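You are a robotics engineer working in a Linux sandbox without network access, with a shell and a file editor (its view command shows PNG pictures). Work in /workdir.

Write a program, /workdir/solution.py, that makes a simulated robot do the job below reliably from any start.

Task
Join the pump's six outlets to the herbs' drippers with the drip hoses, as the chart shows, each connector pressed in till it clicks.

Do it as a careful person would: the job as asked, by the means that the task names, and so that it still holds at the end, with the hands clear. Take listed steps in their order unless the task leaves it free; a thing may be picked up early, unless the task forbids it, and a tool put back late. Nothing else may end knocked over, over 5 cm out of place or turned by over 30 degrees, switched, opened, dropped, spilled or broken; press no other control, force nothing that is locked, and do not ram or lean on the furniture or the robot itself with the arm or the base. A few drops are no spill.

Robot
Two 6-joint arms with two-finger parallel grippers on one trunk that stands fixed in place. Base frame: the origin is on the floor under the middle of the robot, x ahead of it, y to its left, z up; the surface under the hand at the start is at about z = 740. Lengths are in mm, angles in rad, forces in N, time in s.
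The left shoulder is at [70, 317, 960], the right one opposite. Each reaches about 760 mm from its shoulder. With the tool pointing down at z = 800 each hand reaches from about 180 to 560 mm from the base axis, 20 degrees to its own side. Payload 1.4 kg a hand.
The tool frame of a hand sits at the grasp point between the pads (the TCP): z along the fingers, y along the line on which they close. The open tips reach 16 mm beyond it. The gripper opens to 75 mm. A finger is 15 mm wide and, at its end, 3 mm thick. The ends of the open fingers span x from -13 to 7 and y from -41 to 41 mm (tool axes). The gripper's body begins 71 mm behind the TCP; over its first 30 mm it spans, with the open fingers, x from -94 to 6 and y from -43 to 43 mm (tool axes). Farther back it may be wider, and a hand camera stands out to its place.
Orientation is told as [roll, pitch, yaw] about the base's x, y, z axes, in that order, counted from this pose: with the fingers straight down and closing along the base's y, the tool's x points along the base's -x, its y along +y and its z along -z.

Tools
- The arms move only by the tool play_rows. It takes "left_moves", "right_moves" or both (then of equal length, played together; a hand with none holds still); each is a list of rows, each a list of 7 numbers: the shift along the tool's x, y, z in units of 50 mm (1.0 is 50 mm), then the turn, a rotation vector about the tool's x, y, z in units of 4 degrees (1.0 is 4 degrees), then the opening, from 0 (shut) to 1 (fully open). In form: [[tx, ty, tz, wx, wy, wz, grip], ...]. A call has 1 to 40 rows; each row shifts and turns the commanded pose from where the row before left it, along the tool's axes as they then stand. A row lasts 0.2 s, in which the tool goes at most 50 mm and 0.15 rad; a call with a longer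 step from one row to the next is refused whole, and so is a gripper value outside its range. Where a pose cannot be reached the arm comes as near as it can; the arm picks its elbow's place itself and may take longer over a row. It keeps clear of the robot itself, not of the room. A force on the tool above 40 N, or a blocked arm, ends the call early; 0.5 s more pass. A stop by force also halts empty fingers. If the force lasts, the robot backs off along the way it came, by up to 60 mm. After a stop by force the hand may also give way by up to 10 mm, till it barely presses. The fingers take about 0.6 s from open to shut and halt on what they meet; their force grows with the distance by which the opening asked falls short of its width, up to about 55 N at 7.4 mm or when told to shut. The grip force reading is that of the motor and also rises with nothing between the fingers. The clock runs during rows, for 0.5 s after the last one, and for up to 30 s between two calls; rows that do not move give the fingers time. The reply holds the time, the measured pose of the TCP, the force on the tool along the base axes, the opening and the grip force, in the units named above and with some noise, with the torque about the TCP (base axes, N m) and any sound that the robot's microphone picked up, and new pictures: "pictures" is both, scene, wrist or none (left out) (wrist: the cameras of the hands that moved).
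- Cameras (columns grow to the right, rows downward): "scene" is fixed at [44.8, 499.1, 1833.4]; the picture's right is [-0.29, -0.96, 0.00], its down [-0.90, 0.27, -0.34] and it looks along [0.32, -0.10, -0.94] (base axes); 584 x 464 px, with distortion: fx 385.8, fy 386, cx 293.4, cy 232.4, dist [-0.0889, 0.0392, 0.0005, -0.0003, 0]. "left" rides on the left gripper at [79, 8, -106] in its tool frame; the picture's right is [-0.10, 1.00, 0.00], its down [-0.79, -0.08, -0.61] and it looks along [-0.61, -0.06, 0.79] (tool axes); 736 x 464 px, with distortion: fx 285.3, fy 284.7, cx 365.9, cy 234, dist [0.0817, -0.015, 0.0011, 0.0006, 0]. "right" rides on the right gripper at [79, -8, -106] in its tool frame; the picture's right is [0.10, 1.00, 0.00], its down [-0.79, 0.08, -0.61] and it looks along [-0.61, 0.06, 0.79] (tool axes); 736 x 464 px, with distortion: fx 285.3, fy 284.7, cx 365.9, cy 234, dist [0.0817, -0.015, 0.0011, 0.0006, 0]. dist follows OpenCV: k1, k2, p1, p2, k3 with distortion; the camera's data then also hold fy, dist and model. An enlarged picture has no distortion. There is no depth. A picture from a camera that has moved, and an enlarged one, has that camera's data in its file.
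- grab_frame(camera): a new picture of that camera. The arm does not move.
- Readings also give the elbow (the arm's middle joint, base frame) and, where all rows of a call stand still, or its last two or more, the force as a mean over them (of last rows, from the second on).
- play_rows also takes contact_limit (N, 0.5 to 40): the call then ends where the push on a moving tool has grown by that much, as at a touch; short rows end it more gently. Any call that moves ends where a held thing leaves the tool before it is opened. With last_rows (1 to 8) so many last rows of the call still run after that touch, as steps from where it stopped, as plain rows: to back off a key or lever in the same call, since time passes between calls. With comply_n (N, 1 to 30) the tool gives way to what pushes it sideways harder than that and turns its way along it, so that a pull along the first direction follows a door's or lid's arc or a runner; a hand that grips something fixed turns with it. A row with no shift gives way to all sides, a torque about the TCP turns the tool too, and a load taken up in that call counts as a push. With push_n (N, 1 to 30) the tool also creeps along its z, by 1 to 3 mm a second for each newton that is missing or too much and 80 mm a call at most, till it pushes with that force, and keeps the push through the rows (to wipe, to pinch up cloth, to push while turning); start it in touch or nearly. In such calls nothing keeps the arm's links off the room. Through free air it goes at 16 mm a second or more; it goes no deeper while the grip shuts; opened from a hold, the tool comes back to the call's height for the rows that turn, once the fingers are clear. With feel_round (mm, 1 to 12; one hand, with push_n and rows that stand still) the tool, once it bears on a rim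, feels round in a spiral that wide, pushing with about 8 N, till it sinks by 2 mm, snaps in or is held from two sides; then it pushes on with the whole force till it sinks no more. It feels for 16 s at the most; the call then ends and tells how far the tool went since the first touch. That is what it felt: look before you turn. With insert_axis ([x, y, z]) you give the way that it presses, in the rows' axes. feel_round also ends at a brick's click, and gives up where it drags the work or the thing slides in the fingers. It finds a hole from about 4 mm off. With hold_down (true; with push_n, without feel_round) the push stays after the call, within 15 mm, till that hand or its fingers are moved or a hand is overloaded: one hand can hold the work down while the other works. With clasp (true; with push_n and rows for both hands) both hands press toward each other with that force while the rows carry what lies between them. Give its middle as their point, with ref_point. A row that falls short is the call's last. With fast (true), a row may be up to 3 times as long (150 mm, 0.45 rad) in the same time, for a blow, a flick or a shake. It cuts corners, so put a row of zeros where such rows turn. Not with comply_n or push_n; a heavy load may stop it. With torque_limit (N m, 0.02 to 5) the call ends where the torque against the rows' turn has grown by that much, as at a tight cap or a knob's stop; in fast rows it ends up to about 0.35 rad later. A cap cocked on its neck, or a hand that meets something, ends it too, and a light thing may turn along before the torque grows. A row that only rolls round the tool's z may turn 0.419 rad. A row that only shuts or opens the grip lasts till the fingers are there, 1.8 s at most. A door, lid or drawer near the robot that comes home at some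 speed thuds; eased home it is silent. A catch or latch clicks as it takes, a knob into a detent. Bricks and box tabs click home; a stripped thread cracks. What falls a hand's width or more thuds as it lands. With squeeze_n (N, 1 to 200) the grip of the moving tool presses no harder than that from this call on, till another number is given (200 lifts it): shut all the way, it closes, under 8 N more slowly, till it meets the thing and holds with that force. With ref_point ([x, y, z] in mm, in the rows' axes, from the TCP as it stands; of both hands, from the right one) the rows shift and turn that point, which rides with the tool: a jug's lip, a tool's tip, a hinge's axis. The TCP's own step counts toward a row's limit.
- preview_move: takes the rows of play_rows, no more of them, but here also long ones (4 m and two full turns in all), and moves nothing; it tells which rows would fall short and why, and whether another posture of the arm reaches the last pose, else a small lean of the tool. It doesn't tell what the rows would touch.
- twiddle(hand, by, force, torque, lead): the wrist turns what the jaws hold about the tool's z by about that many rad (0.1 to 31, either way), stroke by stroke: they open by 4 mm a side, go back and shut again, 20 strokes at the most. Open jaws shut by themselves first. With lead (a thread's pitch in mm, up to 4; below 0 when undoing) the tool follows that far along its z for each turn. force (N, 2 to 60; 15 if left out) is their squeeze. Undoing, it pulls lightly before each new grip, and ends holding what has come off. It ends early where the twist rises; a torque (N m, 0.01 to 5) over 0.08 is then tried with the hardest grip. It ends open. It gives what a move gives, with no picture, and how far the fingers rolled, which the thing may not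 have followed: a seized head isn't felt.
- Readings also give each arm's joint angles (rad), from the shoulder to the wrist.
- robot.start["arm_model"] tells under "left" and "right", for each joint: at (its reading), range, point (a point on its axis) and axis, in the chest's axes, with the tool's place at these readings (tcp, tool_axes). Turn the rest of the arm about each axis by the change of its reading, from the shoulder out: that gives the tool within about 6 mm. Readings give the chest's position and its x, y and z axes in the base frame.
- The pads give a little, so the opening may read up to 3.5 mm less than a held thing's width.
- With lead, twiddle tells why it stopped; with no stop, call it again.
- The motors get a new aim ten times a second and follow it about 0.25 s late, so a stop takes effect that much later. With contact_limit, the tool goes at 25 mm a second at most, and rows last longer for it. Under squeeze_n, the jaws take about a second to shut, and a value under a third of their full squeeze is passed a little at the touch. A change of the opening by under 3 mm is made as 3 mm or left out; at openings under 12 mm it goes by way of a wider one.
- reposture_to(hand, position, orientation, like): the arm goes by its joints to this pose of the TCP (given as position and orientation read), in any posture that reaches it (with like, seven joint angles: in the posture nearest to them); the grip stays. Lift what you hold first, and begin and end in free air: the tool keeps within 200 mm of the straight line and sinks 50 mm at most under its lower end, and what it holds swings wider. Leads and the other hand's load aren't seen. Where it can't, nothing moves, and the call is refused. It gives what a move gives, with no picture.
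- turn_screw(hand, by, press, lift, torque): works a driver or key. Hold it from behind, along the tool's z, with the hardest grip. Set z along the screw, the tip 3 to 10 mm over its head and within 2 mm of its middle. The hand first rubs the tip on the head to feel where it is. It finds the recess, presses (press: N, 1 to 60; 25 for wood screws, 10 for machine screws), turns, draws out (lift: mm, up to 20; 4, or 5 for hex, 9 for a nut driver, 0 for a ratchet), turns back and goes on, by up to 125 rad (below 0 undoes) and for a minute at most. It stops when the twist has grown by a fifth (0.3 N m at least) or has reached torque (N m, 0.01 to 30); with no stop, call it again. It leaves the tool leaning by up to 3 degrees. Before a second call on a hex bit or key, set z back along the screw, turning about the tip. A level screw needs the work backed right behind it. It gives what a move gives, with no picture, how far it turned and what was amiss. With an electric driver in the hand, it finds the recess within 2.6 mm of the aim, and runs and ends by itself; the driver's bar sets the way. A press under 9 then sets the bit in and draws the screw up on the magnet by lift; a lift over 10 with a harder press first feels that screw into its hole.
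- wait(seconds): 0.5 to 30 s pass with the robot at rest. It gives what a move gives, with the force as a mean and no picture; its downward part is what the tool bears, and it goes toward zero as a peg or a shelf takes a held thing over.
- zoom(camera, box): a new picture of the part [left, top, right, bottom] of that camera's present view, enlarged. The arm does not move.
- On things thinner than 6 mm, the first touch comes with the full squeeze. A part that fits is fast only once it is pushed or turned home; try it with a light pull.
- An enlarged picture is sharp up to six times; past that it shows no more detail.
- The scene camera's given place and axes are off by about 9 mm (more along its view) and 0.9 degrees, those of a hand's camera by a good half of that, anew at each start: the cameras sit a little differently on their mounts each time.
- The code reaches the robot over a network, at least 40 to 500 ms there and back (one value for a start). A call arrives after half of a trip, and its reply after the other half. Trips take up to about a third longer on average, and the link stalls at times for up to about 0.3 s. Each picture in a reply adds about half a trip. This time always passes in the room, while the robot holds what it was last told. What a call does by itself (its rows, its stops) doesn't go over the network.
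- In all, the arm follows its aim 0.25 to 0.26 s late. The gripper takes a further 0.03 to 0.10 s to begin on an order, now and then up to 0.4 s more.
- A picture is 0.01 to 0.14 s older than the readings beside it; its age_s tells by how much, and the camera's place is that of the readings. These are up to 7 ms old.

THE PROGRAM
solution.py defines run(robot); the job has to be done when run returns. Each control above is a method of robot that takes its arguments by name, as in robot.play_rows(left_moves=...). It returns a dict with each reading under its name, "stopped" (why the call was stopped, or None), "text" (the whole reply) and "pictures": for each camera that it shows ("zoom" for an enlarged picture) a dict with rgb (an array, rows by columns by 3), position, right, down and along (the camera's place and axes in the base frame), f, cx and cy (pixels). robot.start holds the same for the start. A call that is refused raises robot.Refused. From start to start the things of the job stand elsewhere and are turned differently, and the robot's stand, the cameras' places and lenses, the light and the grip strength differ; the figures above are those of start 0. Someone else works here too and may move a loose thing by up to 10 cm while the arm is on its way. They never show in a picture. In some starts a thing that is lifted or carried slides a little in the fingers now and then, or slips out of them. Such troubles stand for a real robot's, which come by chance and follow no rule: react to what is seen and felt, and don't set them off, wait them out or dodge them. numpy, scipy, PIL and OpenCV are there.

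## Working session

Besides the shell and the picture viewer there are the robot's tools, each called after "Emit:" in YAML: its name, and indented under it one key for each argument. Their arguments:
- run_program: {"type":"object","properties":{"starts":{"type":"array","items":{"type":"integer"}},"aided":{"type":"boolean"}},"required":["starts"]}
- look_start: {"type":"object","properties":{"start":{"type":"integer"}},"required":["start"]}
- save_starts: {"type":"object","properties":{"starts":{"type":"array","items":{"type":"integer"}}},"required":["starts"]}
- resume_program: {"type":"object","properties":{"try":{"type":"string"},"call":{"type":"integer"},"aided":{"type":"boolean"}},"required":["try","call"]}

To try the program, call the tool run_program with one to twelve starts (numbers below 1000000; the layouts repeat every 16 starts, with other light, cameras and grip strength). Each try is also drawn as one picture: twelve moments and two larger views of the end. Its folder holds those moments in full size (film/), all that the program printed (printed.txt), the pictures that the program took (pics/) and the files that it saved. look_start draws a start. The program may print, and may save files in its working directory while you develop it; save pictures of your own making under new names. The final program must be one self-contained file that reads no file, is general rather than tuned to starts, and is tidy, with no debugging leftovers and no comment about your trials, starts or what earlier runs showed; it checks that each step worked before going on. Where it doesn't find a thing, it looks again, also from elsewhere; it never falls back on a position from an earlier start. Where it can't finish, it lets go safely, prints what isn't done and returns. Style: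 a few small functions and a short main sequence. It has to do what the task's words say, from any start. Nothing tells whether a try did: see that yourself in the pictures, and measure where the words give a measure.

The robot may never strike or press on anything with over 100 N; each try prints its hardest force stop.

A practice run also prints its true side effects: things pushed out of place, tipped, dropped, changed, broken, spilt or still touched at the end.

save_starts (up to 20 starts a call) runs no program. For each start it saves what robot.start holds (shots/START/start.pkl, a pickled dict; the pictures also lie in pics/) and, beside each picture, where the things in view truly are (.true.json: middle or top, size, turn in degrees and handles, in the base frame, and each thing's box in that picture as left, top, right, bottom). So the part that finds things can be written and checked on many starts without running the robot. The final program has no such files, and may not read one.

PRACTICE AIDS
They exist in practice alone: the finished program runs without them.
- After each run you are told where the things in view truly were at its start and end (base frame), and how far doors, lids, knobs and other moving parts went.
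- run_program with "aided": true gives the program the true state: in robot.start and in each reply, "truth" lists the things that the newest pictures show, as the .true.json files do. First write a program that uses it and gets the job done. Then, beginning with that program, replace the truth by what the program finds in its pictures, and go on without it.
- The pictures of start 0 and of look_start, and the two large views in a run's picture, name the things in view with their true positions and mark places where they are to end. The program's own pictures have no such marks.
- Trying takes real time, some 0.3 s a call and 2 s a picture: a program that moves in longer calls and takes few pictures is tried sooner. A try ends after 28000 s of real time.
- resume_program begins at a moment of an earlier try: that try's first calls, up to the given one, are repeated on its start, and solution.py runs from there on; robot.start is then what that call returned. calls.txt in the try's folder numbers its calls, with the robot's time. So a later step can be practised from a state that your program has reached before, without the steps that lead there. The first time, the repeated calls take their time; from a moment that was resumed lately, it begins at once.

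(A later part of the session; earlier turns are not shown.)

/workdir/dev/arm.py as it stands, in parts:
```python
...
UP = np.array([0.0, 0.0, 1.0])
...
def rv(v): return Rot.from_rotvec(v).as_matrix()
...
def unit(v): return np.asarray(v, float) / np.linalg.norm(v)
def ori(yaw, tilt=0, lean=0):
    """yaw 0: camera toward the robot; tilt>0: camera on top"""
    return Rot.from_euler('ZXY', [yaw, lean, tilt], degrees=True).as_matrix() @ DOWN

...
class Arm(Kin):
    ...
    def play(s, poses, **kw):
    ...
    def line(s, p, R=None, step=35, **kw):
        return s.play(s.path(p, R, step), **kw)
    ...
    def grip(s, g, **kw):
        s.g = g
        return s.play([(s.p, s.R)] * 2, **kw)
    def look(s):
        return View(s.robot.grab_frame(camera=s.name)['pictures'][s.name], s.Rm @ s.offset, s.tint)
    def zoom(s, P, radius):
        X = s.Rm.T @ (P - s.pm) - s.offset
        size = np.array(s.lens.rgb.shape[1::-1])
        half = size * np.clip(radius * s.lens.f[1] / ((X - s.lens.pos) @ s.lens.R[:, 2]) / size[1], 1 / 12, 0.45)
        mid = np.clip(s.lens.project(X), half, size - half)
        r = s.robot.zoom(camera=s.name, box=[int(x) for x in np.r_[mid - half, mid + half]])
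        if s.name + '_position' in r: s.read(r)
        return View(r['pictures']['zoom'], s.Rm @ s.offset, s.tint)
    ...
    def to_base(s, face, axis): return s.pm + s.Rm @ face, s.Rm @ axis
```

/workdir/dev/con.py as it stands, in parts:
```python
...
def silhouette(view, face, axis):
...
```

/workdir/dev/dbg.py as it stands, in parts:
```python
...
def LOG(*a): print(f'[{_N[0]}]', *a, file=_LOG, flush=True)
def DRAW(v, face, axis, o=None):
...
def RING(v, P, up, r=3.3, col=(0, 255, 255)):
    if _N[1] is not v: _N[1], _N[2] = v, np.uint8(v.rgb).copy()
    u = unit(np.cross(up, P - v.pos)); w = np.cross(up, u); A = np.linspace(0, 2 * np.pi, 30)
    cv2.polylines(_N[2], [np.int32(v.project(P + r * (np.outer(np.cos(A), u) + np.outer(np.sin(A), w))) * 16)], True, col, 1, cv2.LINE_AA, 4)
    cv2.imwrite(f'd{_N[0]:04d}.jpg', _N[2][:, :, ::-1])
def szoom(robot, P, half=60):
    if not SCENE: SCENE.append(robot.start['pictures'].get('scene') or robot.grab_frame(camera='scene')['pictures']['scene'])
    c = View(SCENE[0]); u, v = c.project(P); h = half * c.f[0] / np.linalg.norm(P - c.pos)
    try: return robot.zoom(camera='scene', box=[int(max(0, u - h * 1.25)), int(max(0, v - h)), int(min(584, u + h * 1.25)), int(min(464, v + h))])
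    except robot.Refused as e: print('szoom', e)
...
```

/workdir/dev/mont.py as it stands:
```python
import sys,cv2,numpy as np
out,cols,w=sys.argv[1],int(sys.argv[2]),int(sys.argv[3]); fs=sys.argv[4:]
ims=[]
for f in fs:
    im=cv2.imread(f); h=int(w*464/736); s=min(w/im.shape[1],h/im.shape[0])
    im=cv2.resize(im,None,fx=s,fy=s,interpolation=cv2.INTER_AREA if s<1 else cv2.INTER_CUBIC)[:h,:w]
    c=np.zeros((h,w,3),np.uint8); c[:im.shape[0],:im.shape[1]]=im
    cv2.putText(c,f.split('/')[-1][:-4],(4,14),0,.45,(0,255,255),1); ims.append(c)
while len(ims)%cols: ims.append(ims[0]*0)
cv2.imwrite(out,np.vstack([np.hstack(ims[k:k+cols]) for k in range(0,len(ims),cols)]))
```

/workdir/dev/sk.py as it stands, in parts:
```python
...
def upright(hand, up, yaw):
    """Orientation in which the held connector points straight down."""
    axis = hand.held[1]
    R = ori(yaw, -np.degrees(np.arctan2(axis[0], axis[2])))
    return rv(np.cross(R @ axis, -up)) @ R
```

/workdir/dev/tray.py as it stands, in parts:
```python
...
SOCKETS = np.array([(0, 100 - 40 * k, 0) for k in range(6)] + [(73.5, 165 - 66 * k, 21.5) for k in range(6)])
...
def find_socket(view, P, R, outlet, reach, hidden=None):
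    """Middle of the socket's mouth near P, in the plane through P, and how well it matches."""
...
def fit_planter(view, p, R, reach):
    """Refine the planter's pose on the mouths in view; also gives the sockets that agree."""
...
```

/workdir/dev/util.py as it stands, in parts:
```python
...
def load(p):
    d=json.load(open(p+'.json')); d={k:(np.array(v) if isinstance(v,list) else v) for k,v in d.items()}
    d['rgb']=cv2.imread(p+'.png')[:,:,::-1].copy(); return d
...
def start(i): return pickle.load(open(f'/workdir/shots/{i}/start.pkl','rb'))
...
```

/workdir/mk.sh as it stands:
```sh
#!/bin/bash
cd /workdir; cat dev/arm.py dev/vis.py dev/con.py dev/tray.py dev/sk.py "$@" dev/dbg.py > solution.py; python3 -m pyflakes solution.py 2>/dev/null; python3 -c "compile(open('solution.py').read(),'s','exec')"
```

Emit:
resume_program:
  try: "012_start3"
  call: 39

```text
start 3: the program ran to its end; ended at 252 s after 62 calls; force stops 0; side effects: dp hose6 b is still touched; dp hose6 is still touched; picture: runs/015_start3/film.png
truly, at the start (base frame, mm): drip hose middle [426.0, -112.0, 742.0]; hose connector middle [342.0, -157.0, 747.0], turned 104.0 degrees; hose connector middle [331.0, -118.0, 747.0], turned -72.0 degrees; drip hose middle [427.0, 619.0, 744.0]; hose connector middle [386.0, 705.0, 747.0], turned 11.0 degrees; hose connector middle [424.0, 715.0, 747.0], turned 15.0 degrees; drip hose middle [482.0, 613.0, 742.0]; hose connector middle [460.0, 706.0, 747.0], turned -2.0 degrees; hose connector middle [500.0, 706.0, 747.0], turned -177.0 degrees; drip hose middle [556.0, 624.0, 742.0]; hose connector middle [534.0, 716.0, 747.0], turned -1.0 degrees; hose connector middle [574.0, 717.0, 747.0], turned -176.0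 degrees; drip hose middle [547.0, 64.0, 745.0]; hose connector middle [475.0, 3.0, 747.0], turned -60.0 degrees; hose connector middle [454.0, 37.0, 747.0], turned 123.0 degrees; drip hose middle [590.0, -178.0, 742.0]
truly, at the end (base frame, mm): drip hose middle [426.0, -112.0, 743.0]; hose connector middle [342.0, -157.0, 747.0], turned 88.0 degrees; hose connector middle [331.0, -118.0, 747.0], turned -57.0 degrees; drip hose middle [427.0, 619.0, 744.0]; hose connector middle [386.0, 705.0, 747.0], turned 11.0 degrees; hose connector middle [424.0, 715.0, 747.0], turned 15.0 degrees; drip hose middle [482.0, 613.0, 742.0]; hose connector middle [460.0, 706.0, 747.0], turned -2.0 degrees; hose connector middle [500.0, 706.0, 747.0], turned -177.0 degrees; drip hose middle [556.0, 624.0, 742.0]; hose connector middle [534.0, 716.0, 747.0], turned -1.0 degrees; hose connector middle [574.0, 717.0, 747.0], turned -176.0 degrees; drip hose middle [547.0, 64.0, 745.0]; hose connector middle [473.0, 5.0, 747.0], turned -61.0 degrees; hose connector middle [453.0, 39.0, 747.0], turned 121.0 degrees; drip hose middle [411.0, 245.0, 830.0]
```

```bash
cd /workdir && d=$(ls -d runs/0* | tail -1); echo $d; grep MODE $d/log.txt; grep -A4 START $d/log.txt | cut -c1-260; python3 dev/mont.py tmp/m.jpg 5 320 $(ls $d/pics/*.png | tail -5)
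```

```text
runs/015_start3
[6] MODE 0 [-1.21 -0.1  -1.53]
[8] MODE 0 [ 0.09  0.5  -0.93]
[10] MODE 0 [-0.61 -0.8  -0.73]
[12] MODE 0 [-1.01  0.3  -0.73]
[14] MODE 1 [-0.61  0.6  -0.33]
[16] MODE 1 [-1.21 -0.8   0.07]
[18] MODE 1 [-1.61  0.9  -0.33]
[20] MODE 1 [-0.51  0.7   0.47]
[22] MODE 2 [-0.91  1.3   0.47]
[24] MODE 2 [-1.61  0.8  -0.23]
[26] MODE 2 [-1.11  0.3   0.87]
[28] MODE 2 [-1.21  1.3   2.07]
[30] MODE 3 [-1.91  0.5   1.67]
[32] MODE 3 [-1.61  0.7   2.77]
[34] MODE 3 [-1.71  0.6   1.87]
[36] MODE 3 [-1.41  0.5   3.57]
[38] START (0, 0) [-1.97  0.73  5.64]
[39] L t 162.4 2 cmd [349.1 305.2 822.5] err [-1.4  1.1 -3.6] [ 0.1  0.  -0.3] F [-3.  -0.7  8.6] w 12.7  ['the left tool went since the first touch: [0.2, -0.1, 0.0]']
[39] END [-1.28  1.08 -1.67]
[42] L t 164.0 2 cmd [349.1 305.2 822.5] err [-1.3  1.1 -3.6] [ 0.1 -0.  -0.3] F [-3.1 -0.3  8.7] w 12.7  
[42] STILL [-1.18  1.08 -1.67]
--
[44] START (-2, 0) [-1.83 -1.25 -0.31]
[45] L t 184.3 2 cmd [347.1 305.1 822.5] err [ 0.2 -1.4 -3.4] [-0.3  0.   0. ] F [-2.   0.1  6.8] w 12.7  ['the left tool went since the first touch: [0.3, 0.1, 0.0]']
[45] END [-1.83 -1.48 -1.4 ]
[47] L t 185.7 2 cmd [347.1 305.1 822.5] err [ 0.2 -1.3 -3.4] [-0.4  0.   0.1] F [-1.9  0.7  8.8] w 12.7  
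[47] STILL [-1.83 -1.38 -1.4 ]
--
[49] START (2, 0) [ 1.9   0.83 -0.74]
[50] L t 206.3 2 cmd [351.1 305.3 822.5] err [ -0.1  -0.4 -10.7] [0.6 0.7 1.3] F [-4.1  0.5  6.4] w 12.7  ['the left tool went since the first touch: [0.6, -0.2, -3.7]']
[50] END [ 1.99 -0.71 -8.7 ]
[52] L t 207.6 2 cmd [351.1 305.3 822.5] err [ -0.1  -0.4 -10.7] [0.6 0.7 1.3] F [-2.6  0.8  7.4] w 12.7  
[52] STILL [ 1.99 -0.71 -8.7 ]
--
[54] START (0, 2) [ 2.12  1.23 -0.35]
[55] L t 228.6 2 cmd [349.  307.2 822.6] err [ 3.1 -0.4 -4.1] [-0.2 -0.9 -1.6] F [-2.4 -0.1  7.2] w 12.7  ['the left tool went since the first touch: [0.2, -0.1, 0.0]']
[55] END [ 3.14  1.32 -2.04]
[57] L t 229.9 2 cmd [349.  307.2 822.6] err [ 3.1 -0.4 -4.1] [-0.2 -1.  -1.5] F [-2.6 -0.3  7.8] w 12.7  
[57] STILL [ 3.14  1.32 -2.04]
--
[59] START (-2, -2) [-1.66 -1.76 -0.19]
[60] L t 250.6 2 cmd [347.2 303.1 822.5] err [ 0.   1.2 -3.8] [-0.3  0.  -0.1] F [-3.3 -1.8  8.5] w 12.7  ['the left tool went since the first touch: [0.3, 0.0, 0.0]']
[60] END [-1.9  -0.89 -1.82]
[62] L t 252.0 2 cmd [347.2 303.1 822.5] err [ 0.   1.2 -3.8] [-0.3  0.  -0.1] F [-3.2 -1.4  8.2] w 12.7  
[62] STILL [-1.9  -0.89 -1.82]
```

View /workdir/tmp/m.jpg

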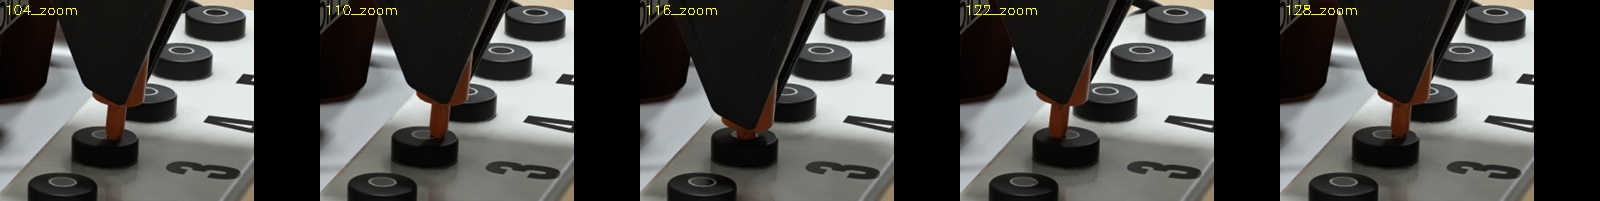

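```bash
cd /workdir && d=$(ls -d runs/0* | tail -1); grep ' cmd ' $d/log.txt | head -36 | cut -c1-110 | sed 's/ F .*//'; python3 -c "
import pickle;s=pickle.load(open('shots/3/start.pkl','rb'));print(s.keys());print(s['text'][-600:])"
```

```text
[3] L t 55.0 7 cmd [ 300.   60. 1000.] err [ 1.2 -0.8 -1.6] [-0.1 -0.2  0.3]
[4] L t 57.4 8 cmd [320. 283. 900.] err [ 0.3  2.2 -0.8] [ 0.1 -0.1  0.6]
[5] L t 58.4 2 cmd [350.3 303.6 840.5] err [-1.  -1.7  0.9] [ 0.1 -0.1  0.4]
[6] L t 61.9 14 cmd [349.1 305.1 825.5] err [-1.2 -0.1 -1.5] [-0.4  0.1  0.4]
[7] L t 62.8 1 cmd [350.1 300.4 840.5] err [-1.9 -0.3 -1.5] [-0.5 -0.   0.3]
[8] L t 66.3 14 cmd [349.1 305.1 825.5] err [ 0.1  0.5 -0.9] [-0.3 -0.1  0.5]
[9] L t 67.1 1 cmd [359.7 312.2 840.5] err [-0.8 -1.  -0.2] [-0.3  0.   0.5]
[10] L t 70.8 15 cmd [349.1 305.1 825.5] err [-0.6 -0.8 -0.7] [-0.5  0.   0.4]
[11] L t 71.8 1 cmd [339.1 299.7 840.5] err [-0.2 -1.3 -1. ] [-0.1  0.   0.2]
[12] L t 75.4 15 cmd [349.1 305.1 825.5] err [-1.   0.3 -0.7] [0.1 0.1 0.3]
[13] L t 76.3 1 cmd [330.7 302.9 840.5] err [ 1.7 -0.9 -1.3] [-0.1 -0.1  0.2]
[14] L t 81.6 23 cmd [349.1 305.1 825.5] err [-0.6  0.6 -0.3] [-0.   0.   0.3]
[15] L t 82.5 1 cmd [343.4 300.3 840.5] err [-0.8 -0.8 -1.2] [-0.1  0.1  0.1]
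[16] L t 87.7 23 cmd [349.1 305.1 825.5] err [-1.2 -0.8  0.1] [-0.   0.1  0.2]
[17] L t 88.6 1 cmd [352.5 313.  840.5] err [-2.4 -1.1 -0.3] [0.1 0.1 0.5]
[18] L t 93.9 23 cmd [349.1 305.1 825.5] err [-1.6  0.9 -0.3] [-0.   0.1  0.4]
[19] L t 94.8 1 cmd [360.2 299.3 840.5] err [-1.2  0.9 -0.5] [-0.1  0.   0.2]
[20] L t 100.1 23 cmd [349.1 305.1 825.5] err [-0.5  0.7  0.5] [-0.   0.   0.3]
[21] L t 100.9 1 cmd [356.5 305.4 840.5] err [-0.5 -0.3  0.4] [-0.   0.1  0.2]
[22] L t 105.4 19 cmd [349.1 305.1 825.5] err [-0.9  1.3  0.5] [-0.   0.1  0.4]
[23] L t 106.3 1 cmd [341.9 301.  840.5] err [-0.8  1.8 -1.3] [-0.1  0.1  0.2]
[24] L t 110.7 19 cmd [349.1 305.1 825.5] err [-1.6  0.8 -0.2] [0.1 0.2 0.3]
[25] L t 111.6 1 cmd [341.2 303.  840.5] err [-1.8  0.6  0.7] [-0.  -0.   0.2]
[26] L t 116.1 19 cmd [349.1 305.1 825.5] err [-1.1  0.3  0.9] [-0.   0.1  0.3]
[27] L t 117.0 1 cmd [353.6 306.4 840.5] err [ 0.3  0.6 -0.2] [-0.   0.1  0.4]
[28] L t 121.2 18 cmd [349.1 305.1 825.5] err [-1.2  1.3  2.1] [0.1 0.  0.5]
[29] L t 122.1 1 cmd [344.  303.6 840.5] err [-1.7  0.2  0.1] [-0.   0.1  0.2]
[30] L t 126.2 17 cmd [349.1 305.1 825.5] err [-1.9  0.5  1.7] [-0.   0.1  0.5]
[31] L t 127.0 1 cmd [361.2 294.6 840.5] err [-2.6 -0.1  1.2] [-0.1  0.   0.2]
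[32] L t 131.5 19 cmd [349.1 305.1 825.5] err [-1.6  0.7  2.8] [0.2 0.1 0.5]
[33] L t 132.4 1 cmd [360.  310.9 840.5] err [-3.   0.8  1.8] [0.1 0.1 0.5]
[34] L t 136.7 18 cmd [349.1 305.1 825.5] err [-1.7  0.6  1.9] [-0.1  0.1  0.2]
[35] L t 137.5 1 cmd [346.7 316.3 840.5] err [-2.   0.1  2.5] [0.1 0.  0.5]
[36] L t 141.8 18 cmd [349.1 305.1 825.5] err [-1.4  0.5  3.6] [-0.2  0.1  0.3]
[37] L t 142.7 1 cmd [349.1 305.1 824.5] err [-1.9  0.8  3.1] [-0.2  0.1  0.3]
[38] L t 144.7 7 cmd [349.1 305.2 822.5] err [-2.   0.5  3.7] [-0.2  0.1  0.3]
dict_keys(['stopped', 'text', 'time', 'left_position', 'left_orientation', 'left_force', 'left_wrist_torque', 'left_grip_width', 'left_finger_force', 'left_joint angles', 'left_elbow', 'right_position', 'right_orientation', 'right_force', 'right_wrist_torque', 'right_grip_width', 'right_finger_force', 'right_joint angles', 'right_elbow', 'chest position', 'chest axes', 'pictures', 'arm_model'])
-0.3]
left_wrist_torque: [-0.01, 0.02, 0.02]
left_grip_width: 74.9
left_finger_force: 0.0
left_joint angles: [-0.96, 0.03, 0.0, 1.806, 1.302, 1.58, -0.956]
left_elbow: [75.9, 323.2, 1223.8]
right_position: [308.9, -365.9, 972.9]
right_orientation: [-0.007, 0.007, -0.002]
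right_force: [-0.3, -0.4, 0.4]
right_wrist_torque: [-0.01, 0.0, 0.01]
right_grip_width: 74.9
right_finger_force: 0.1
right_joint angles: [-0.216, 0.112, 0.0, 1.737, 1.297, 1.58, -0.216]
right_elbow: [108.0, -311.0, 1221.8]
chest position: [0.2, -0.0, 960.0]
chest axes: [[1.0, -0.0004, 0.0], [0.0004, 1.0, 0.0], [0.0, 0.0, 1.0]]
```

```bash
cd /workdir && cat > dev/e11.py <<'EOF'


def run(robot):
    left = Arm(robot, 'left'); left.g = 13
    P = np.array([349, 305, 850.]); R = ori(0, -18)
    left.line(P + 40 * UP, R); left.line(P)
    def seq(name, steps):
        out = []
        for st in steps:
            left.play([(left.p + d, R) for d in np.atleast_2d(st)]); out.append(np.r_[left.p - P, left.pm - P])
        out = np.array(out).T
        for i, ax in enumerate('xyz'):
            if np.ptp(out[i]) > .05: LOG('SEQ', name, ax, 'cmd', ' '.join(f'{v:5.1f}' for v in out[i]))
            LOG('SEQ', name, ax, 'got', ' '.join(f'{v:5.1f}' for v in out[3 + i]))
    X, Y, Z = np.eye(3)
    seq('A', [0 * X] * 3 + [.15 * Z * (-1) ** k for k in range(12)])
    seq('B', [.5 * Y] * 8 + [-.5 * Y] * 8)
    seq('C', [.5 * X] * 8 + [-.5 * X] * 8)
    seq('D', [-.5 * Z] * 8 + [.5 * Z] * 8)
    k = np.arange(1, 11)[:, None] / 10
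    seq('E', [k * .4 * Y] * 8 + [-k * .4 * Y] * 8)
    seq('F', [k * .4 * X] * 8 + [-k * .4 * X] * 8)
    seq('G', [np.outer([1, 2, 3, 2, 1, 0], .15 * Z)] * 10)
    seq('H', [np.outer([1, 2, 2, 1, 0], 2 * Z)] * 10)
    seq('I', [4 * Z, -4 * Z] * 6)
EOF
./mk.sh dev/e11.py
```

```text
(no output)
```

Emit:
run_program:
  starts: [3,8]
  aided: true

```text
start 3: the program ran to its end; ended at 191 s after 129 calls; force stops 0; side effects: none; picture: runs/016_start3/film.png
truly, at the start (base frame, mm): drip hose middle [426.0, -112.0, 742.0]; hose connector middle [342.0, -157.0, 747.0], turned 104.0 degrees; hose connector middle [331.0, -118.0, 747.0], turned -72.0 degrees; drip hose middle [427.0, 619.0, 744.0]; hose connector middle [386.0, 705.0, 747.0], turned 11.0 degrees; hose connector middle [424.0, 715.0, 747.0], turned 15.0 degrees; drip hose middle [482.0, 613.0, 742.0]; hose connector middle [460.0, 706.0, 747.0], turned -2.0 degrees; hose connector middle [500.0, 706.0, 747.0], turned -177.0 degrees; drip hose middle [556.0, 624.0, 742.0]; hose connector middle [534.0, 716.0, 747.0], turned -1.0 degrees; hose connector middle [574.0, 717.0, 747.0], turned -176.0 degrees; drip hose middle [547.0, 64.0, 745.0]; hose connector middle [475.0, 3.0, 747.0], turned -60.0 degrees; hose connector middle [454.0, 37.0, 747.0], turned 123.0 degrees; drip hose middle [590.0, -178.0, 742.0]
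truly, at the end (base frame, mm): drip hose middle [426.0, -112.0, 742.0]; hose connector middle [342.0, -157.0, 747.0], turned 104.0 degrees; hose connector middle [331.0, -118.0, 747.0], turned -72.0 degrees; drip hose middle [427.0, 619.0, 744.0]; hose connector middle [386.0, 705.0, 747.0], turned 11.0 degrees; hose connector middle [424.0, 715.0, 747.0], turned 15.0 degrees; drip hose middle [482.0, 613.0, 742.0]; hose connector middle [460.0, 706.0, 747.0], turned -2.0 degrees; hose connector middle [500.0, 706.0, 747.0], turned -177.0 degrees; drip hose middle [556.0, 624.0, 742.0]; hose connector middle [534.0, 716.0, 747.0], turned -1.0 degrees; hose connector middle [574.0, 717.0, 747.0], turned -176.0 degrees; drip hose middle [547.0, 64.0, 745.0]; hose connector middle [475.0, 3.0, 747.0], turned -60.0 degrees; hose connector middle [454.0, 37.0, 747.0], turned 123.0 degrees; drip hose middle [590.0, -178.0, 742.0]

start 8: the program ran to its end; ended at 181 s after 129 calls; force stops 0; side effects: none; picture: runs/016_start8/film.png
truly, at the start (base frame, mm): drip hose middle [355.0, -112.0, 742.0]; hose connector middle [263.0, -88.0, 747.0], turned 62.0 degrees; hose connector middle [281.0, -52.0, 747.0], turned -115.0 degrees; drip hose middle [295.0, 661.0, 742.0]; hose connector middle [315.0, 755.0, 747.0], turned -27.0 degrees; hose connector middle [352.0, 738.0, 747.0], turned 158.0 degrees; drip hose middle [419.0, 673.0, 742.0]; hose connector middle [403.0, 768.0, 747.0], turned -5.0 degrees; hose connector middle [443.0, 766.0, 747.0], turned -180.0 degrees; drip hose middle [510.0, 678.0, 742.0]; hose connector middle [482.0, 770.0, 747.0], turned 2.0 degrees; hose connector middle [522.0, 773.0, 747.0], turned -173.0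 degrees; drip hose middle [500.0, 23.0, 742.0]; hose connector middle [414.0, -19.0, 747.0], turned 101.0 degrees; hose connector middle [405.0, 20.0, 747.0], turned -74.0 degrees; drip hose middle [431.0, -120.0, 744.0]
truly, at the end (base frame, mm): drip hose middle [355.0, -112.0, 742.0]; hose connector middle [263.0, -88.0, 747.0], turned 62.0 degrees; hose connector middle [281.0, -52.0, 747.0], turned -115.0 degrees; drip hose middle [295.0, 661.0, 742.0]; hose connector middle [315.0, 755.0, 747.0], turned -27.0 degrees; hose connector middle [352.0, 738.0, 747.0], turned 158.0 degrees; drip hose middle [419.0, 673.0, 742.0]; hose connector middle [403.0, 768.0, 747.0], turned -5.0 degrees; hose connector middle [443.0, 766.0, 747.0], turned -180.0 degrees; drip hose middle [510.0, 678.0, 742.0]; hose connector middle [482.0, 770.0, 747.0], turned 2.0 degrees; hose connector middle [522.0, 773.0, 747.0], turned -173.0 degrees; drip hose middle [500.0, 23.0, 742.0]; hose connector middle [414.0, -19.0, 747.0], turned 101.0 degrees; hose connector middle [405.0, 20.0, 747.0], turned -74.0 degrees; drip hose middle [431.0, -120.0, 744.0]
```

```bash
cd /workdir && for d in $(ls -d runs/016*); do echo $d; grep SEQ $d/log.txt | sed 's/.*SEQ //'; done
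```

```text
runs/016_start3
A x got  -1.2  -1.2  -1.3  -0.7  -0.6   0.5   0.4   0.3   0.3   0.3   0.3   0.3   1.3   0.9   0.9
A y got   0.4   0.4   0.5   0.3   0.3  -0.4   0.0   0.0   0.0   0.0   0.0   0.0   0.0  -0.6  -0.2
A z cmd   0.0   0.0   0.0   0.1   0.0   0.1   0.0   0.1   0.0   0.1   0.0   0.1   0.0   0.1   0.0
A z got   0.0   0.0  -0.1   0.0   0.0   0.2   0.2   0.2   0.1   0.1   0.1   0.1   0.4   1.3   1.3
B x got   0.9  -0.1  -0.2   0.3   0.1   0.3   0.3   0.3   0.4   0.5   0.1  -0.3   1.2   0.9   0.6   0.8
B y cmd   0.5   1.0   1.5   2.0   2.5   3.0   3.5   4.0   3.5   3.0   2.5   2.0   1.5   1.0   0.5   0.0
B y got  -0.2   0.8   0.9   1.9   2.0   2.6   2.6   2.7   2.7   2.5   2.1   1.7   1.3   0.8   0.4  -0.3
B z got   1.3   1.1   1.0   0.4   0.4   0.4   0.4   0.4   0.5   0.0   0.1   0.1   0.4   0.5   0.4   0.4
C x cmd   0.5   1.0   1.5   2.0   2.5   3.0   3.5   4.0   3.5   3.0   2.5   2.0   1.5   1.0   0.5   0.0
C x got   1.0   1.4   1.9   1.9   2.0   2.5   3.7   3.7   3.7   3.6   2.6   2.5   2.1   2.0   1.1   0.3
C y got  -0.4  -0.9  -0.6  -0.6  -0.6  -0.5  -0.7  -0.7  -0.7  -0.2  -0.2  -0.2  -0.9  -0.4  -0.2  -0.4
C z got   0.4   0.8  -0.1  -0.1  -0.1   0.0   0.1   0.1   0.1   0.1   0.2   0.2   0.8   0.8   0.5   0.6
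D x got   0.5   0.5  -0.2  -0.3  -1.2  -1.6  -0.9  -1.1  -1.1  -1.2  -1.2  -1.4  -0.8  -0.8  -0.7   0.5
D y got  -0.7  -0.5   0.1  -0.5   0.2  -0.2  -0.4  -0.6  -0.6  -0.8  -0.8   0.0  -0.4  -0.4  -0.4  -0.3
D z cmd  -0.5  -1.0  -1.5  -2.0  -2.5  -3.0  -3.5  -4.0  -3.5  -3.0  -2.5  -2.0  -1.5  -1.0  -0.5   0.0
D z got   0.1  -0.9  -0.9  -1.5  -2.5  -3.6  -4.0  -4.1  -4.1  -3.5  -3.5  -2.7  -1.6  -1.6  -1.6  -0.6
E x got   0.6   0.6   0.7   0.7   0.7   0.8   0.8   0.8   0.8   0.8   0.8   0.8   0.8   0.8   0.8   0.8
E y cmd   0.4   0.8   1.2   1.6   2.0   2.4   2.8   3.2   2.8   2.4   2.0   1.6   1.2   0.8   0.4   0.0
E y got  -0.3  -0.3  -0.3  -0.3  -0.3  -0.2  -0.2  -0.2  -0.2  -0.2  -0.2  -0.2  -0.2  -0.2  -0.2  -0.2
E z got  -0.5  -0.5  -0.4  -0.4  -0.4  -0.4  -0.4  -0.4  -0.4  -0.4  -0.4  -0.4  -0.4  -0.4  -0.4  -0.4
F x cmd   0.4   0.8   1.2   1.6   2.0   2.4   2.8   3.2   2.8   2.4   2.0   1.6   1.2   0.8   0.4   0.0
F x got   0.8   0.8   0.7   0.7   0.7   0.7   0.7   0.7   0.7   0.7   0.7   0.7   0.7   0.7   0.7   0.7
F y got  -0.2  -0.2  -0.2  -0.2  -0.2  -0.2  -0.2  -0.2  -0.2  -0.2  -0.2  -0.2  -0.1  -0.1  -0.1  -0.1
F z got  -0.5  -0.5  -0.5  -0.5  -0.5  -0.5  -0.5  -0.5  -0.5  -0.5  -0.5  -0.5  -0.5  -0.5  -0.5  -0.5
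G x got   0.4  -0.3   0.3  -0.1  -0.7   0.4  -0.1   0.2  -0.2   0.0
G y got  -0.2  -1.0  -0.2  -0.3  -0.6   0.3   0.5  -0.2   0.2   0.0
G z got  -0.1   0.4   0.8   0.7   0.4  -0.1   0.6   0.6   0.6   0.7
H x got  -0.8  -0.6   0.0   0.1   0.1  -0.7  -0.1  -0.8  -0.7   0.1
H y got  -0.4  -0.2  -0.4  -0.7  -0.3  -0.7  -0.2   0.2  -0.3   0.1
H z got   1.5   1.1   0.4   0.9   0.4   0.9  -0.2   0.4   0.4  -0.3
I x got  -0.9  -0.9  -1.0   0.3  -0.7  -0.9  -0.3  -0.2   0.5  -0.7  -0.8  -0.7
I y got   0.2  -0.3  -0.2   0.0  -0.7  -0.1  -1.2  -1.0  -0.9  -1.0  -1.2  -0.5
I z cmd   4.0   0.0   4.0   0.0   4.0   0.0   4.0   0.0   4.0   0.0   4.0   0.0
I z got   2.6  -1.1   1.2   0.0   2.8  -0.1   2.8   0.2   3.8   0.6   3.7   1.2
runs/016_start8
A x got  -0.2  -0.2  -0.3  -0.3  -0.2  -0.2  -0.5  -0.5  -0.6  -0.6  -0.5  -0.5  -0.5  -0.6  -0.6
A y got  -0.9  -0.9  -0.9  -0.9  -0.7  -0.7  -0.1  -0.5  -0.5  -0.5  -0.3  -0.3  -0.3  -0.8  -1.3
A z cmd   0.0   0.0   0.0   0.1   0.0   0.1   0.0   0.1   0.0   0.1   0.0   0.1   0.0   0.1   0.0
A z got   0.5   0.5   0.5   0.5  -0.5  -0.5  -0.5  -0.4  -0.4  -0.4  -0.5  -0.5  -0.4   0.0  -0.2
B x got  -0.5  -0.3  -0.3  -0.3  -0.3  -0.3   0.1   0.0   0.0  -0.2  -0.2  -0.7  -0.8  -0.3  -0.3  -0.2
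B y cmd   0.5   1.0   1.5   2.0   2.5   3.0   3.5   4.0   3.5   3.0   2.5   2.0   1.5   1.0   0.5   0.0
B y got  -1.1  -0.3   0.7   0.7   1.8   2.5   2.8   4.1   4.1   3.1   2.8   2.1   2.0   1.3   1.3  -0.2
B z got  -0.2   0.1   0.2   0.2   0.3   0.0   0.1   0.1   0.1   0.3   0.2   0.1   0.0   0.0   0.0   0.0
C x cmd   0.5   1.0   1.5   2.0   2.5   3.0   3.5   4.0   3.5   3.0   2.5   2.0   1.5   1.0   0.5   0.0
C x got  -0.2   1.0   1.0   1.1   2.2   3.6   3.8   3.9   3.9   3.9   3.0   3.1   2.3   2.3   1.1   0.1
C y got  -0.2  -0.3  -0.4   0.0  -0.1  -0.1   0.1   0.1   0.1  -0.2   0.1   0.3   0.1   0.1  -0.2  -0.5
C z got   0.0   0.2   0.2  -0.6  -0.1   0.1  -0.8  -0.7  -0.7  -0.7  -1.0   0.1   0.0   0.0   0.1   0.0
D x got  -0.8  -0.8  -0.2  -0.3  -0.5  -1.1  -0.9  -0.7  -0.7  -1.0  -0.9  -0.8  -1.1  -0.4  -0.4   0.4
D y got  -0.1  -0.1   0.3   0.3   0.0  -0.4   0.1   0.1   0.1  -0.2   0.3   0.3  -0.1   0.1   0.1   0.3
D z cmd  -0.5  -1.0  -1.5  -2.0  -2.5  -3.0  -3.5  -4.0  -3.5  -3.0  -2.5  -2.0  -1.5  -1.0  -0.5   0.0
D z got  -0.8  -0.9  -1.3  -1.3  -1.8  -2.9  -3.4  -3.3  -3.3  -3.3  -3.0  -3.0  -2.5  -1.6  -1.6  -0.2
E x got   0.5   0.6   0.6   0.7   0.7   0.7   0.7   0.8   0.8   0.8   0.8   0.8   0.8   0.8   0.8   0.8
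E y cmd   0.4   0.8   1.2   1.6   2.0   2.4   2.8   3.2   2.8   2.4   2.0   1.6   1.2   0.8   0.4   0.0
E y got   0.3   0.3   0.3   0.4   0.4   0.4   0.4   0.4   0.4   0.4   0.4   0.4   0.4   0.4   0.4   0.4
E z got  -0.1  -0.1   0.0   0.0   0.0   0.1   0.1   0.1   0.1   0.1   0.1   0.1   0.1   0.1   0.1   0.1
F x cmd   0.4   0.8   1.2   1.6   2.0   2.4   2.8   3.2   2.8   2.4   2.0   1.6   1.2   0.8   0.4   0.0
F x got   0.8   0.7   0.7   0.7   0.7   0.7   0.7   0.7   0.7   0.7   0.7   0.7   0.7   0.7   0.7   0.7
F y got   0.4   0.4   0.4   0.4   0.4   0.4   0.4   0.4   0.4   0.4   0.4   0.4   0.4   0.4   0.4   0.5
F z got   0.1   0.1   0.1   0.1   0.1   0.1   0.1   0.1   0.1   0.1   0.1   0.1   0.1   0.1   0.1   0.1
G x got   0.2   0.0   0.1   0.1   0.7   0.5   0.7   0.3   0.3   0.4
G y got   0.0  -0.2  -0.2  -0.2  -0.3   0.1   0.0   0.2  -0.2  -0.2
G z got  -0.5   0.0   0.0   0.0   0.3   0.3   0.4  -0.1  -0.2  -0.2
H x got   1.1  -0.1   0.0   0.2  -0.4   0.4   0.4  -0.8  -0.6  -0.1
H y got  -0.2  -0.3   0.2  -0.4  -0.4  -0.4  -0.2  -0.9  -0.1   0.3
H z got   0.3   0.7   0.9   0.7   0.5   0.6  -0.4  -0.5   0.2   0.2
I x got  -0.6  -0.3   0.1   0.2   0.1   0.2  -0.3  -1.0  -0.3  -0.8  -1.0  -1.1
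I y got  -0.1   0.2   0.0   0.1   0.5   0.3   0.6   0.6   0.4   0.5   0.2   0.1
I z cmd   4.0   0.0   4.0   0.0   4.0   0.0   4.0   0.0   4.0   0.0   4.0   0.0
I z got   3.6   0.9   3.5   1.0   3.0   0.5   3.8   0.5   4.0   1.2   3.2   0.2
```

```bash
cd /workdir
cat >> dev/sk.py <<'EOF'


def poke(hand, goal, up):
    """Lower the pin at goal; tells whether it went into a hole."""
    tip = hand.held[0] + 11 * hand.held[1]
    def off(): return hand.pm + hand.Rm @ tip - goal
    hand.line(goal + 1.5 * up - hand.R @ tip, step=2)
    for k in range(8):
        miss = off() - up * (up @ off())
        if np.linalg.norm(miss) < 0.5:
            break
        hand.line(hand.p - 0.35 * miss + up * np.clip(1.2 - up @ off(), -0.3, 0.6))
    rest = hand.force @ up
    LOG('poke from', off())
    hand.line(hand.p - 3 * up, step=1)
    for _ in range(10):
        LOG('   at', off(), round(hand.force @ up - rest, 1))
        if up @ off() < -4.5:
            return True
        if hand.force @ up - rest > 9:
            break
        hand.line(hand.p - 1.2 * up)
    return False
EOF
cat > dev/e12.py <<'EOF'


def run(robot):
    left, right = Arm(robot, 'left'), Arm(robot, 'right')
    left.offset = np.array([1.52, .58, 8.44]); left.g = 0
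    left.held = np.array([2.78, -1.1, 20.75]) + 0.01 * np.array([77, 9, -118]), unit([0.31, -.01, 0.95])
    left.line((300, 60, 1000), ori(30, -10))
    left.line((320, 283, 900), ori(0, -18))
    p, R = np.array([353.7, 285.3, 788.3]), rv(np.radians([1.66, .5, 3.3]))
    up = R[:, 2]; Rt = upright(left, up, 0); tip = left.held[0] + 11 * left.held[1]
    for k in (3, 1, 8, 7, 2):
        S = p + R @ SOCKETS[k]
        left.line(left.p + 45 * up); left.line(S + 40 * up - Rt @ tip, Rt); left.line(S + 7 * up - Rt @ tip, Rt, step=10)
        v = left.look(); p, R, ok = fit_planter(v, p, R, 8); S = p + R @ SOCKETS[k]
        v = left.zoom(S + 12 * up, 22); S2, sc = find_socket(v, S, R, k < 6, 4, cv2.dilate(silhouette(v, *left.to_base(*left.held)), np.ones((9, 9))))
        LOG('socket', k, S, S2 - S, sc); S = S2
        for _ in range(6):
            if poke(left, S, up): break
            T = left.pm + left.Rm @ tip
            v = left.zoom(S + 12 * up, 22); S2, sc = find_socket(v, T, R, k < 6, 4, cv2.dilate(silhouette(v, *left.to_base(*left.held)), np.ones((9, 9))))
            LOG('missed by', T - S2, sc, 'goal shift', S2 - S); RING(v, S2, up); DRAW(v, *left.to_base(*left.held))
            left.line(left.p + 5 * up, step=2); S = S + 0.7 * (S2 - S - up * (up @ (S2 - S)))
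    left.line(left.pm - 3 * up, step=1.5)
    for _ in range(14):
        r = left.line(left.p - 1.2 * up); LOG('press', left.pm + left.Rm @ tip - S, left.force, {k: v for k, v in r.items() if 'sound' in k})
        if left.force[2] > 33 or r['stopped']: break
    szoom(robot, S + 10 * up, 25); left.zoom(S + 12 * up, 22)
    left.line(S - 11 * up - Rt @ tip, step=3)
    left.grip(26); szoom(robot, S + 10 * up, 25); left.zoom(S + 12 * up, 22)
    left.line(left.p + 40 * up); left.zoom(S, 40); szoom(robot, S + 50 * up, 120)
EOF
./mk.sh dev/e12.py
```

```text
(no output)
```

Emit:
resume_program:
  try: "012_start3"
  call: 39

```text
start 3: the program ran to its end; ended at 172 s after 131 calls; force stops 0; side effects: none; picture: runs/017_start3/film.png
truly, at the start (base frame, mm): drip hose middle [426.0, -112.0, 742.0]; hose connector middle [342.0, -157.0, 747.0], turned 104.0 degrees; hose connector middle [331.0, -118.0, 747.0], turned -72.0 degrees; drip hose middle [427.0, 619.0, 744.0]; hose connector middle [386.0, 705.0, 747.0], turned 11.0 degrees; hose connector middle [424.0, 715.0, 747.0], turned 15.0 degrees; drip hose middle [482.0, 613.0, 742.0]; hose connector middle [460.0, 706.0, 747.0], turned -2.0 degrees; hose connector middle [500.0, 706.0, 747.0], turned -177.0 degrees; drip hose middle [556.0, 624.0, 742.0]; hose connector middle [534.0, 716.0, 747.0], turned -1.0 degrees; hose connector middle [574.0, 717.0, 747.0], turned -176.0 degrees; drip hose middle [547.0, 64.0, 745.0]; hose connector middle [475.0, 3.0, 747.0], turned -60.0 degrees; hose connector middle [454.0, 37.0, 747.0], turned 123.0 degrees; drip hose middle [590.0, -178.0, 742.0]
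truly, at the end (base frame, mm): drip hose middle [426.0, -112.0, 743.0]; hose connector middle [342.0, -157.0, 747.0], turned 88.0 degrees; hose connector middle [331.0, -118.0, 747.0], turned -57.0 degrees; drip hose middle [427.0, 619.0, 744.0]; hose connector middle [386.0, 705.0, 747.0], turned 11.0 degrees; hose connector middle [424.0, 715.0, 747.0], turned 15.0 degrees; drip hose middle [482.0, 613.0, 742.0]; hose connector middle [460.0, 706.0, 747.0], turned -2.0 degrees; hose connector middle [500.0, 706.0, 747.0], turned -177.0 degrees; drip hose middle [556.0, 624.0, 742.0]; hose connector middle [534.0, 716.0, 747.0], turned -1.0 degrees; hose connector middle [574.0, 717.0, 747.0], turned -176.0 degrees; drip hose middle [547.0, 64.0, 745.0]; hose connector middle [473.0, 5.0, 747.0], turned -61.0 degrees; hose connector middle [452.0, 41.0, 747.0], turned 119.0 degrees; drip hose middle [434.0, 290.0, 855.0]
```

```bash
cd /workdir && d=$(ls -d runs/0* | tail -1); echo $d; grep -v ' cmd .* w [0-9.]*  $' $d/log.txt | cut -c1-200; python3 dev/mont.py tmp/m.jpg 4 400 $(ls $d/d*.jpg | head -2) $(ls $d/pics/*.png | tail -6)
```

```text
runs/017_start3
[9] socket 3 [355.53 267.51 788.84] [0.33 0.1  0.  ] 0.8059598241043916
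[16] poke from [0.15 0.11 1.11]
[17]    at [-0.21  0.31 -1.39] 2.8
[18]    at [ 0.29  0.31 -2.49] 5.0
[19]    at [ 0.19  0.15 -3.29] 6.8
[20]    at [ 0.15  0.45 -3.79] 7.0
[21]    at [-0.21 -0.15 -5.09] 7.7
[26] socket 1 [349.28 343.25 788.93] [ 0.39  0.13 -0.  ] 0.8243530621718101
[31] poke from [-0.31 -0.21  0.62]
[32]    at [-0.38 -0.11 -1.08] 0.8
[33]    at [ 0.08  0.09 -2.27] 3.1
[34]    at [ 0.34 -0.01 -2.87] 4.4
[35]    at [ 0.4  -0.51 -4.26] 5.4
[36]    at [ 0.34  0.14 -5.47] 7.7
[41] socket 8 [424.16 320.98 814.62] [ 0.18 -0.01 -0.  ] 0.8157518058248767
[49] poke from [ 0.48 -0.19  1.34]
[50]    at [ 0.08 -0.39 -0.96] 1.8
[51]    at [ 0.48 -0.06 -1.46] 3.5
[52]    at [ 0.31  0.21 -2.27] 5.4
[53]    at [ 0.21  0.41 -2.57] 5.8
[54]    at [-0.09  1.01 -3.27] 7.3
[55]    at [-0.39  0.31 -4.37] 6.6
[56]    at [-0.45  0.61 -5.27] 9.1
[61] socket 7 [419.62 385.16 814.89] [ 0.29  0.12 -0.  ] 0.9651594976261263
[70] poke from [ 0.15 -1.08  1.25]
[71]    at [ 0.68  0.12 -0.94] -0.4
[72]    at [ 0.58 -0.58 -2.24] 1.4
[73]    at [ 0.4  -0.15 -2.83] 3.5
[74]    at [ 0.4  -0.15 -3.13] 3.5
[75]    at [ 0.34 -0.35 -3.64] 5.5
[76]    at [-0.46  0.2  -5.04] 4.8
[81] socket 2 [351.84 306.59 788.89] [0.41 0.14 0.  ] 0.8769818413642992
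[90] poke from [-0.53  0.13  0.86]
[91]    at [-0.67 -0.17 -0.34] 6.0
[92]    at [-0.8  -0.07 -0.54] 8.9
[93]    at [-0.8   0.03 -0.64] 9.5
[94] missed by [-2.13  2.1   0.08] 0.7334671846856188 goal shift [ 1.34 -2.07 -0.72]
[103] poke from [-0.41 -0.03  1.51]
[104]    at [-0.01  0.17 -1.69] -0.3
[105]    at [ 0.25  0.34 -2.58] 3.3
[106]    at [-0.44 -0.49 -3.99] 4.9
[107]    at [-0.51 -0.39 -5.19] 6.1
[109] press [-0.46 -0.53 -5.57] [1.  0.3 5.7] {}
[110] press [-0.19  0.07 -5.97] [-2.1  0.7  9.4] {}
[111] press [-0.53 -0.46 -7.16] [-1.2 -0.1 12.3] {}
[112] press [-0.39 -0.76 -8.07] [-4.  -0.3 14.6] {}
[113] press [-0.39  0.07 -7.97] [-4.2 -1.  15.7] {}
[114] press [-0.49 -0.43 -8.47] [-3.6  0.  20. ] {}
[115] press [-0.59 -0.61 -9.77] [-3.1  0.2 19.9] {}
[116] press [-0.59  0.1  -9.77] [-4.3 -0.4 22. ] {}
[117] press [ -0.69  -0.21 -10.07] [-4.6 -0.6 25.4] {}
[118] press [ -1.48   0.7  -11.48] [-4.9 -0.1 27.3] {}
[119] press [ -2.47   0.1  -12.59] [-4.3  0.5 27.8] {}
[120] press [ -2.55  -0.1  -13.18] [-5.4 -0.5 32.7] {}
[121] press [ -3.08  -0.   -13.88] [-6.4  0.  34. ] {}
```

View /workdir/tmp/m.jpg

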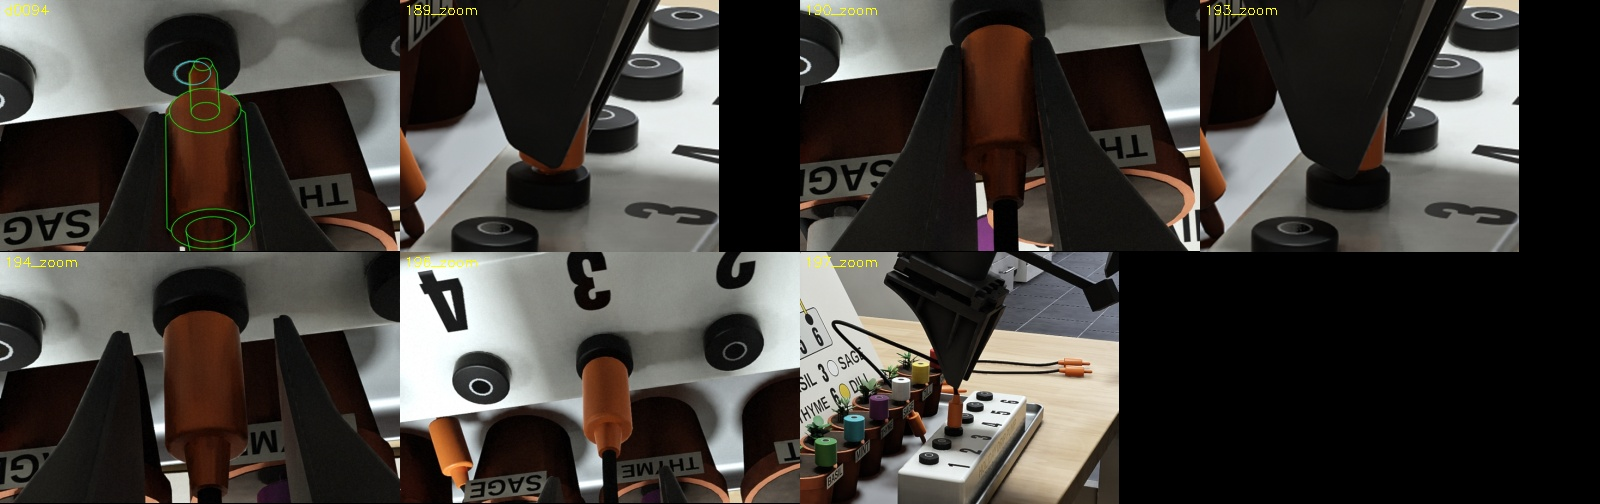

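```bash
cd /workdir
tail -32 runs/017_start3/calls.txt | cut -c1-60 | tr '\n' ';'
cat > dev/e13.py <<'EOF'


def run(robot):
    left = Arm(robot, 'left'); left.g = 0; S = np.array([353, 305, 797.])
    LOG(robot.start['text'])
    left.p, left.R = left.pm, left.Rm
    left.grip(0)
    for k in range(14):
        r = left.line(left.p + 1.5 * UP)
        if k % 4 == 1: szoom(robot, S + 10 * UP, 25)
EOF
./mk.sh dev/e13.py
```

```text
139 147.6 s play_rows;140 148.4 s play_rows;141 149.3 s play_rows;142 150.1 s play_rows;143 151.6 s play_rows;144 152.5 s play_rows;145 153.4 s play_rows;146 154.2 s play_rows;147 155.3 s play_rows;148 156.1 s play_rows;149 157.0 s play_rows;150 157.9 s play_rows;151 158.8 s play_rows;152 159.7 s play_rows;153 160.5 s play_rows;154 161.4 s play_rows;155 162.2 s play_rows;156 163.1 s play_rows;157 164.0 s play_rows;158 164.8 s play_rows;159 165.7 s play_rows;160 166.6 s play_rows;161 166.8 s grab_frame;162 167.1 s zoom;163 167.3 s zoom;164 169.1 s play_rows;165 170.3 s play_rows;166 170.5 s zoom;167 170.7 s zoom;168 171.9 s play_rows;169 172.0 s zoom;170 172.3 s zoom;
```

Emit:
resume_program:
  try: "017_start3"
  call: 165
  aided: true

```text
start 3: the program ran to its end; ended at 185 s after 21 calls; force stops 0; side effects: dp hose6 b is still touched; picture: runs/018_start3/film.png
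truly, at the start (base frame, mm): drip hose middle [426.0, -112.0, 742.0]; hose connector middle [342.0, -157.0, 747.0], turned 104.0 degrees; hose connector middle [331.0, -118.0, 747.0], turned -72.0 degrees; drip hose middle [427.0, 619.0, 744.0]; hose connector middle [386.0, 705.0, 747.0], turned 11.0 degrees; hose connector middle [424.0, 715.0, 747.0], turned 15.0 degrees; drip hose middle [482.0, 613.0, 742.0]; hose connector middle [460.0, 706.0, 747.0], turned -2.0 degrees; hose connector middle [500.0, 706.0, 747.0], turned -177.0 degrees; drip hose middle [556.0, 624.0, 742.0]; hose connector middle [534.0, 716.0, 747.0], turned -1.0 degrees; hose connector middle [574.0, 717.0, 747.0], turned -176.0 degrees; drip hose middle [547.0, 64.0, 745.0]; hose connector middle [475.0, 3.0, 747.0], turned -60.0 degrees; hose connector middle [454.0, 37.0, 747.0], turned 123.0 degrees; drip hose middle [590.0, -178.0, 742.0]
truly, at the end (base frame, mm): drip hose middle [426.0, -112.0, 743.0]; hose connector middle [342.0, -157.0, 747.0], turned 88.0 degrees; hose connector middle [331.0, -118.0, 747.0], turned -57.0 degrees; drip hose middle [427.0, 619.0, 744.0]; hose connector middle [386.0, 705.0, 747.0], turned 11.0 degrees; hose connector middle [424.0, 715.0, 747.0], turned 15.0 degrees; drip hose middle [482.0, 613.0, 742.0]; hose connector middle [460.0, 706.0, 747.0], turned -2.0 degrees; hose connector middle [500.0, 706.0, 747.0], turned -177.0 degrees; drip hose middle [556.0, 624.0, 742.0]; hose connector middle [534.0, 716.0, 747.0], turned -1.0 degrees; hose connector middle [574.0, 717.0, 747.0], turned -176.0 degrees; drip hose middle [547.0, 64.0, 745.0]; hose connector middle [473.0, 5.0, 747.0], turned -61.0 degrees; hose connector middle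 [452.0, 41.0, 747.0], turned 119.0 degrees; drip hose middle [435.0, 288.0, 863.0]
```

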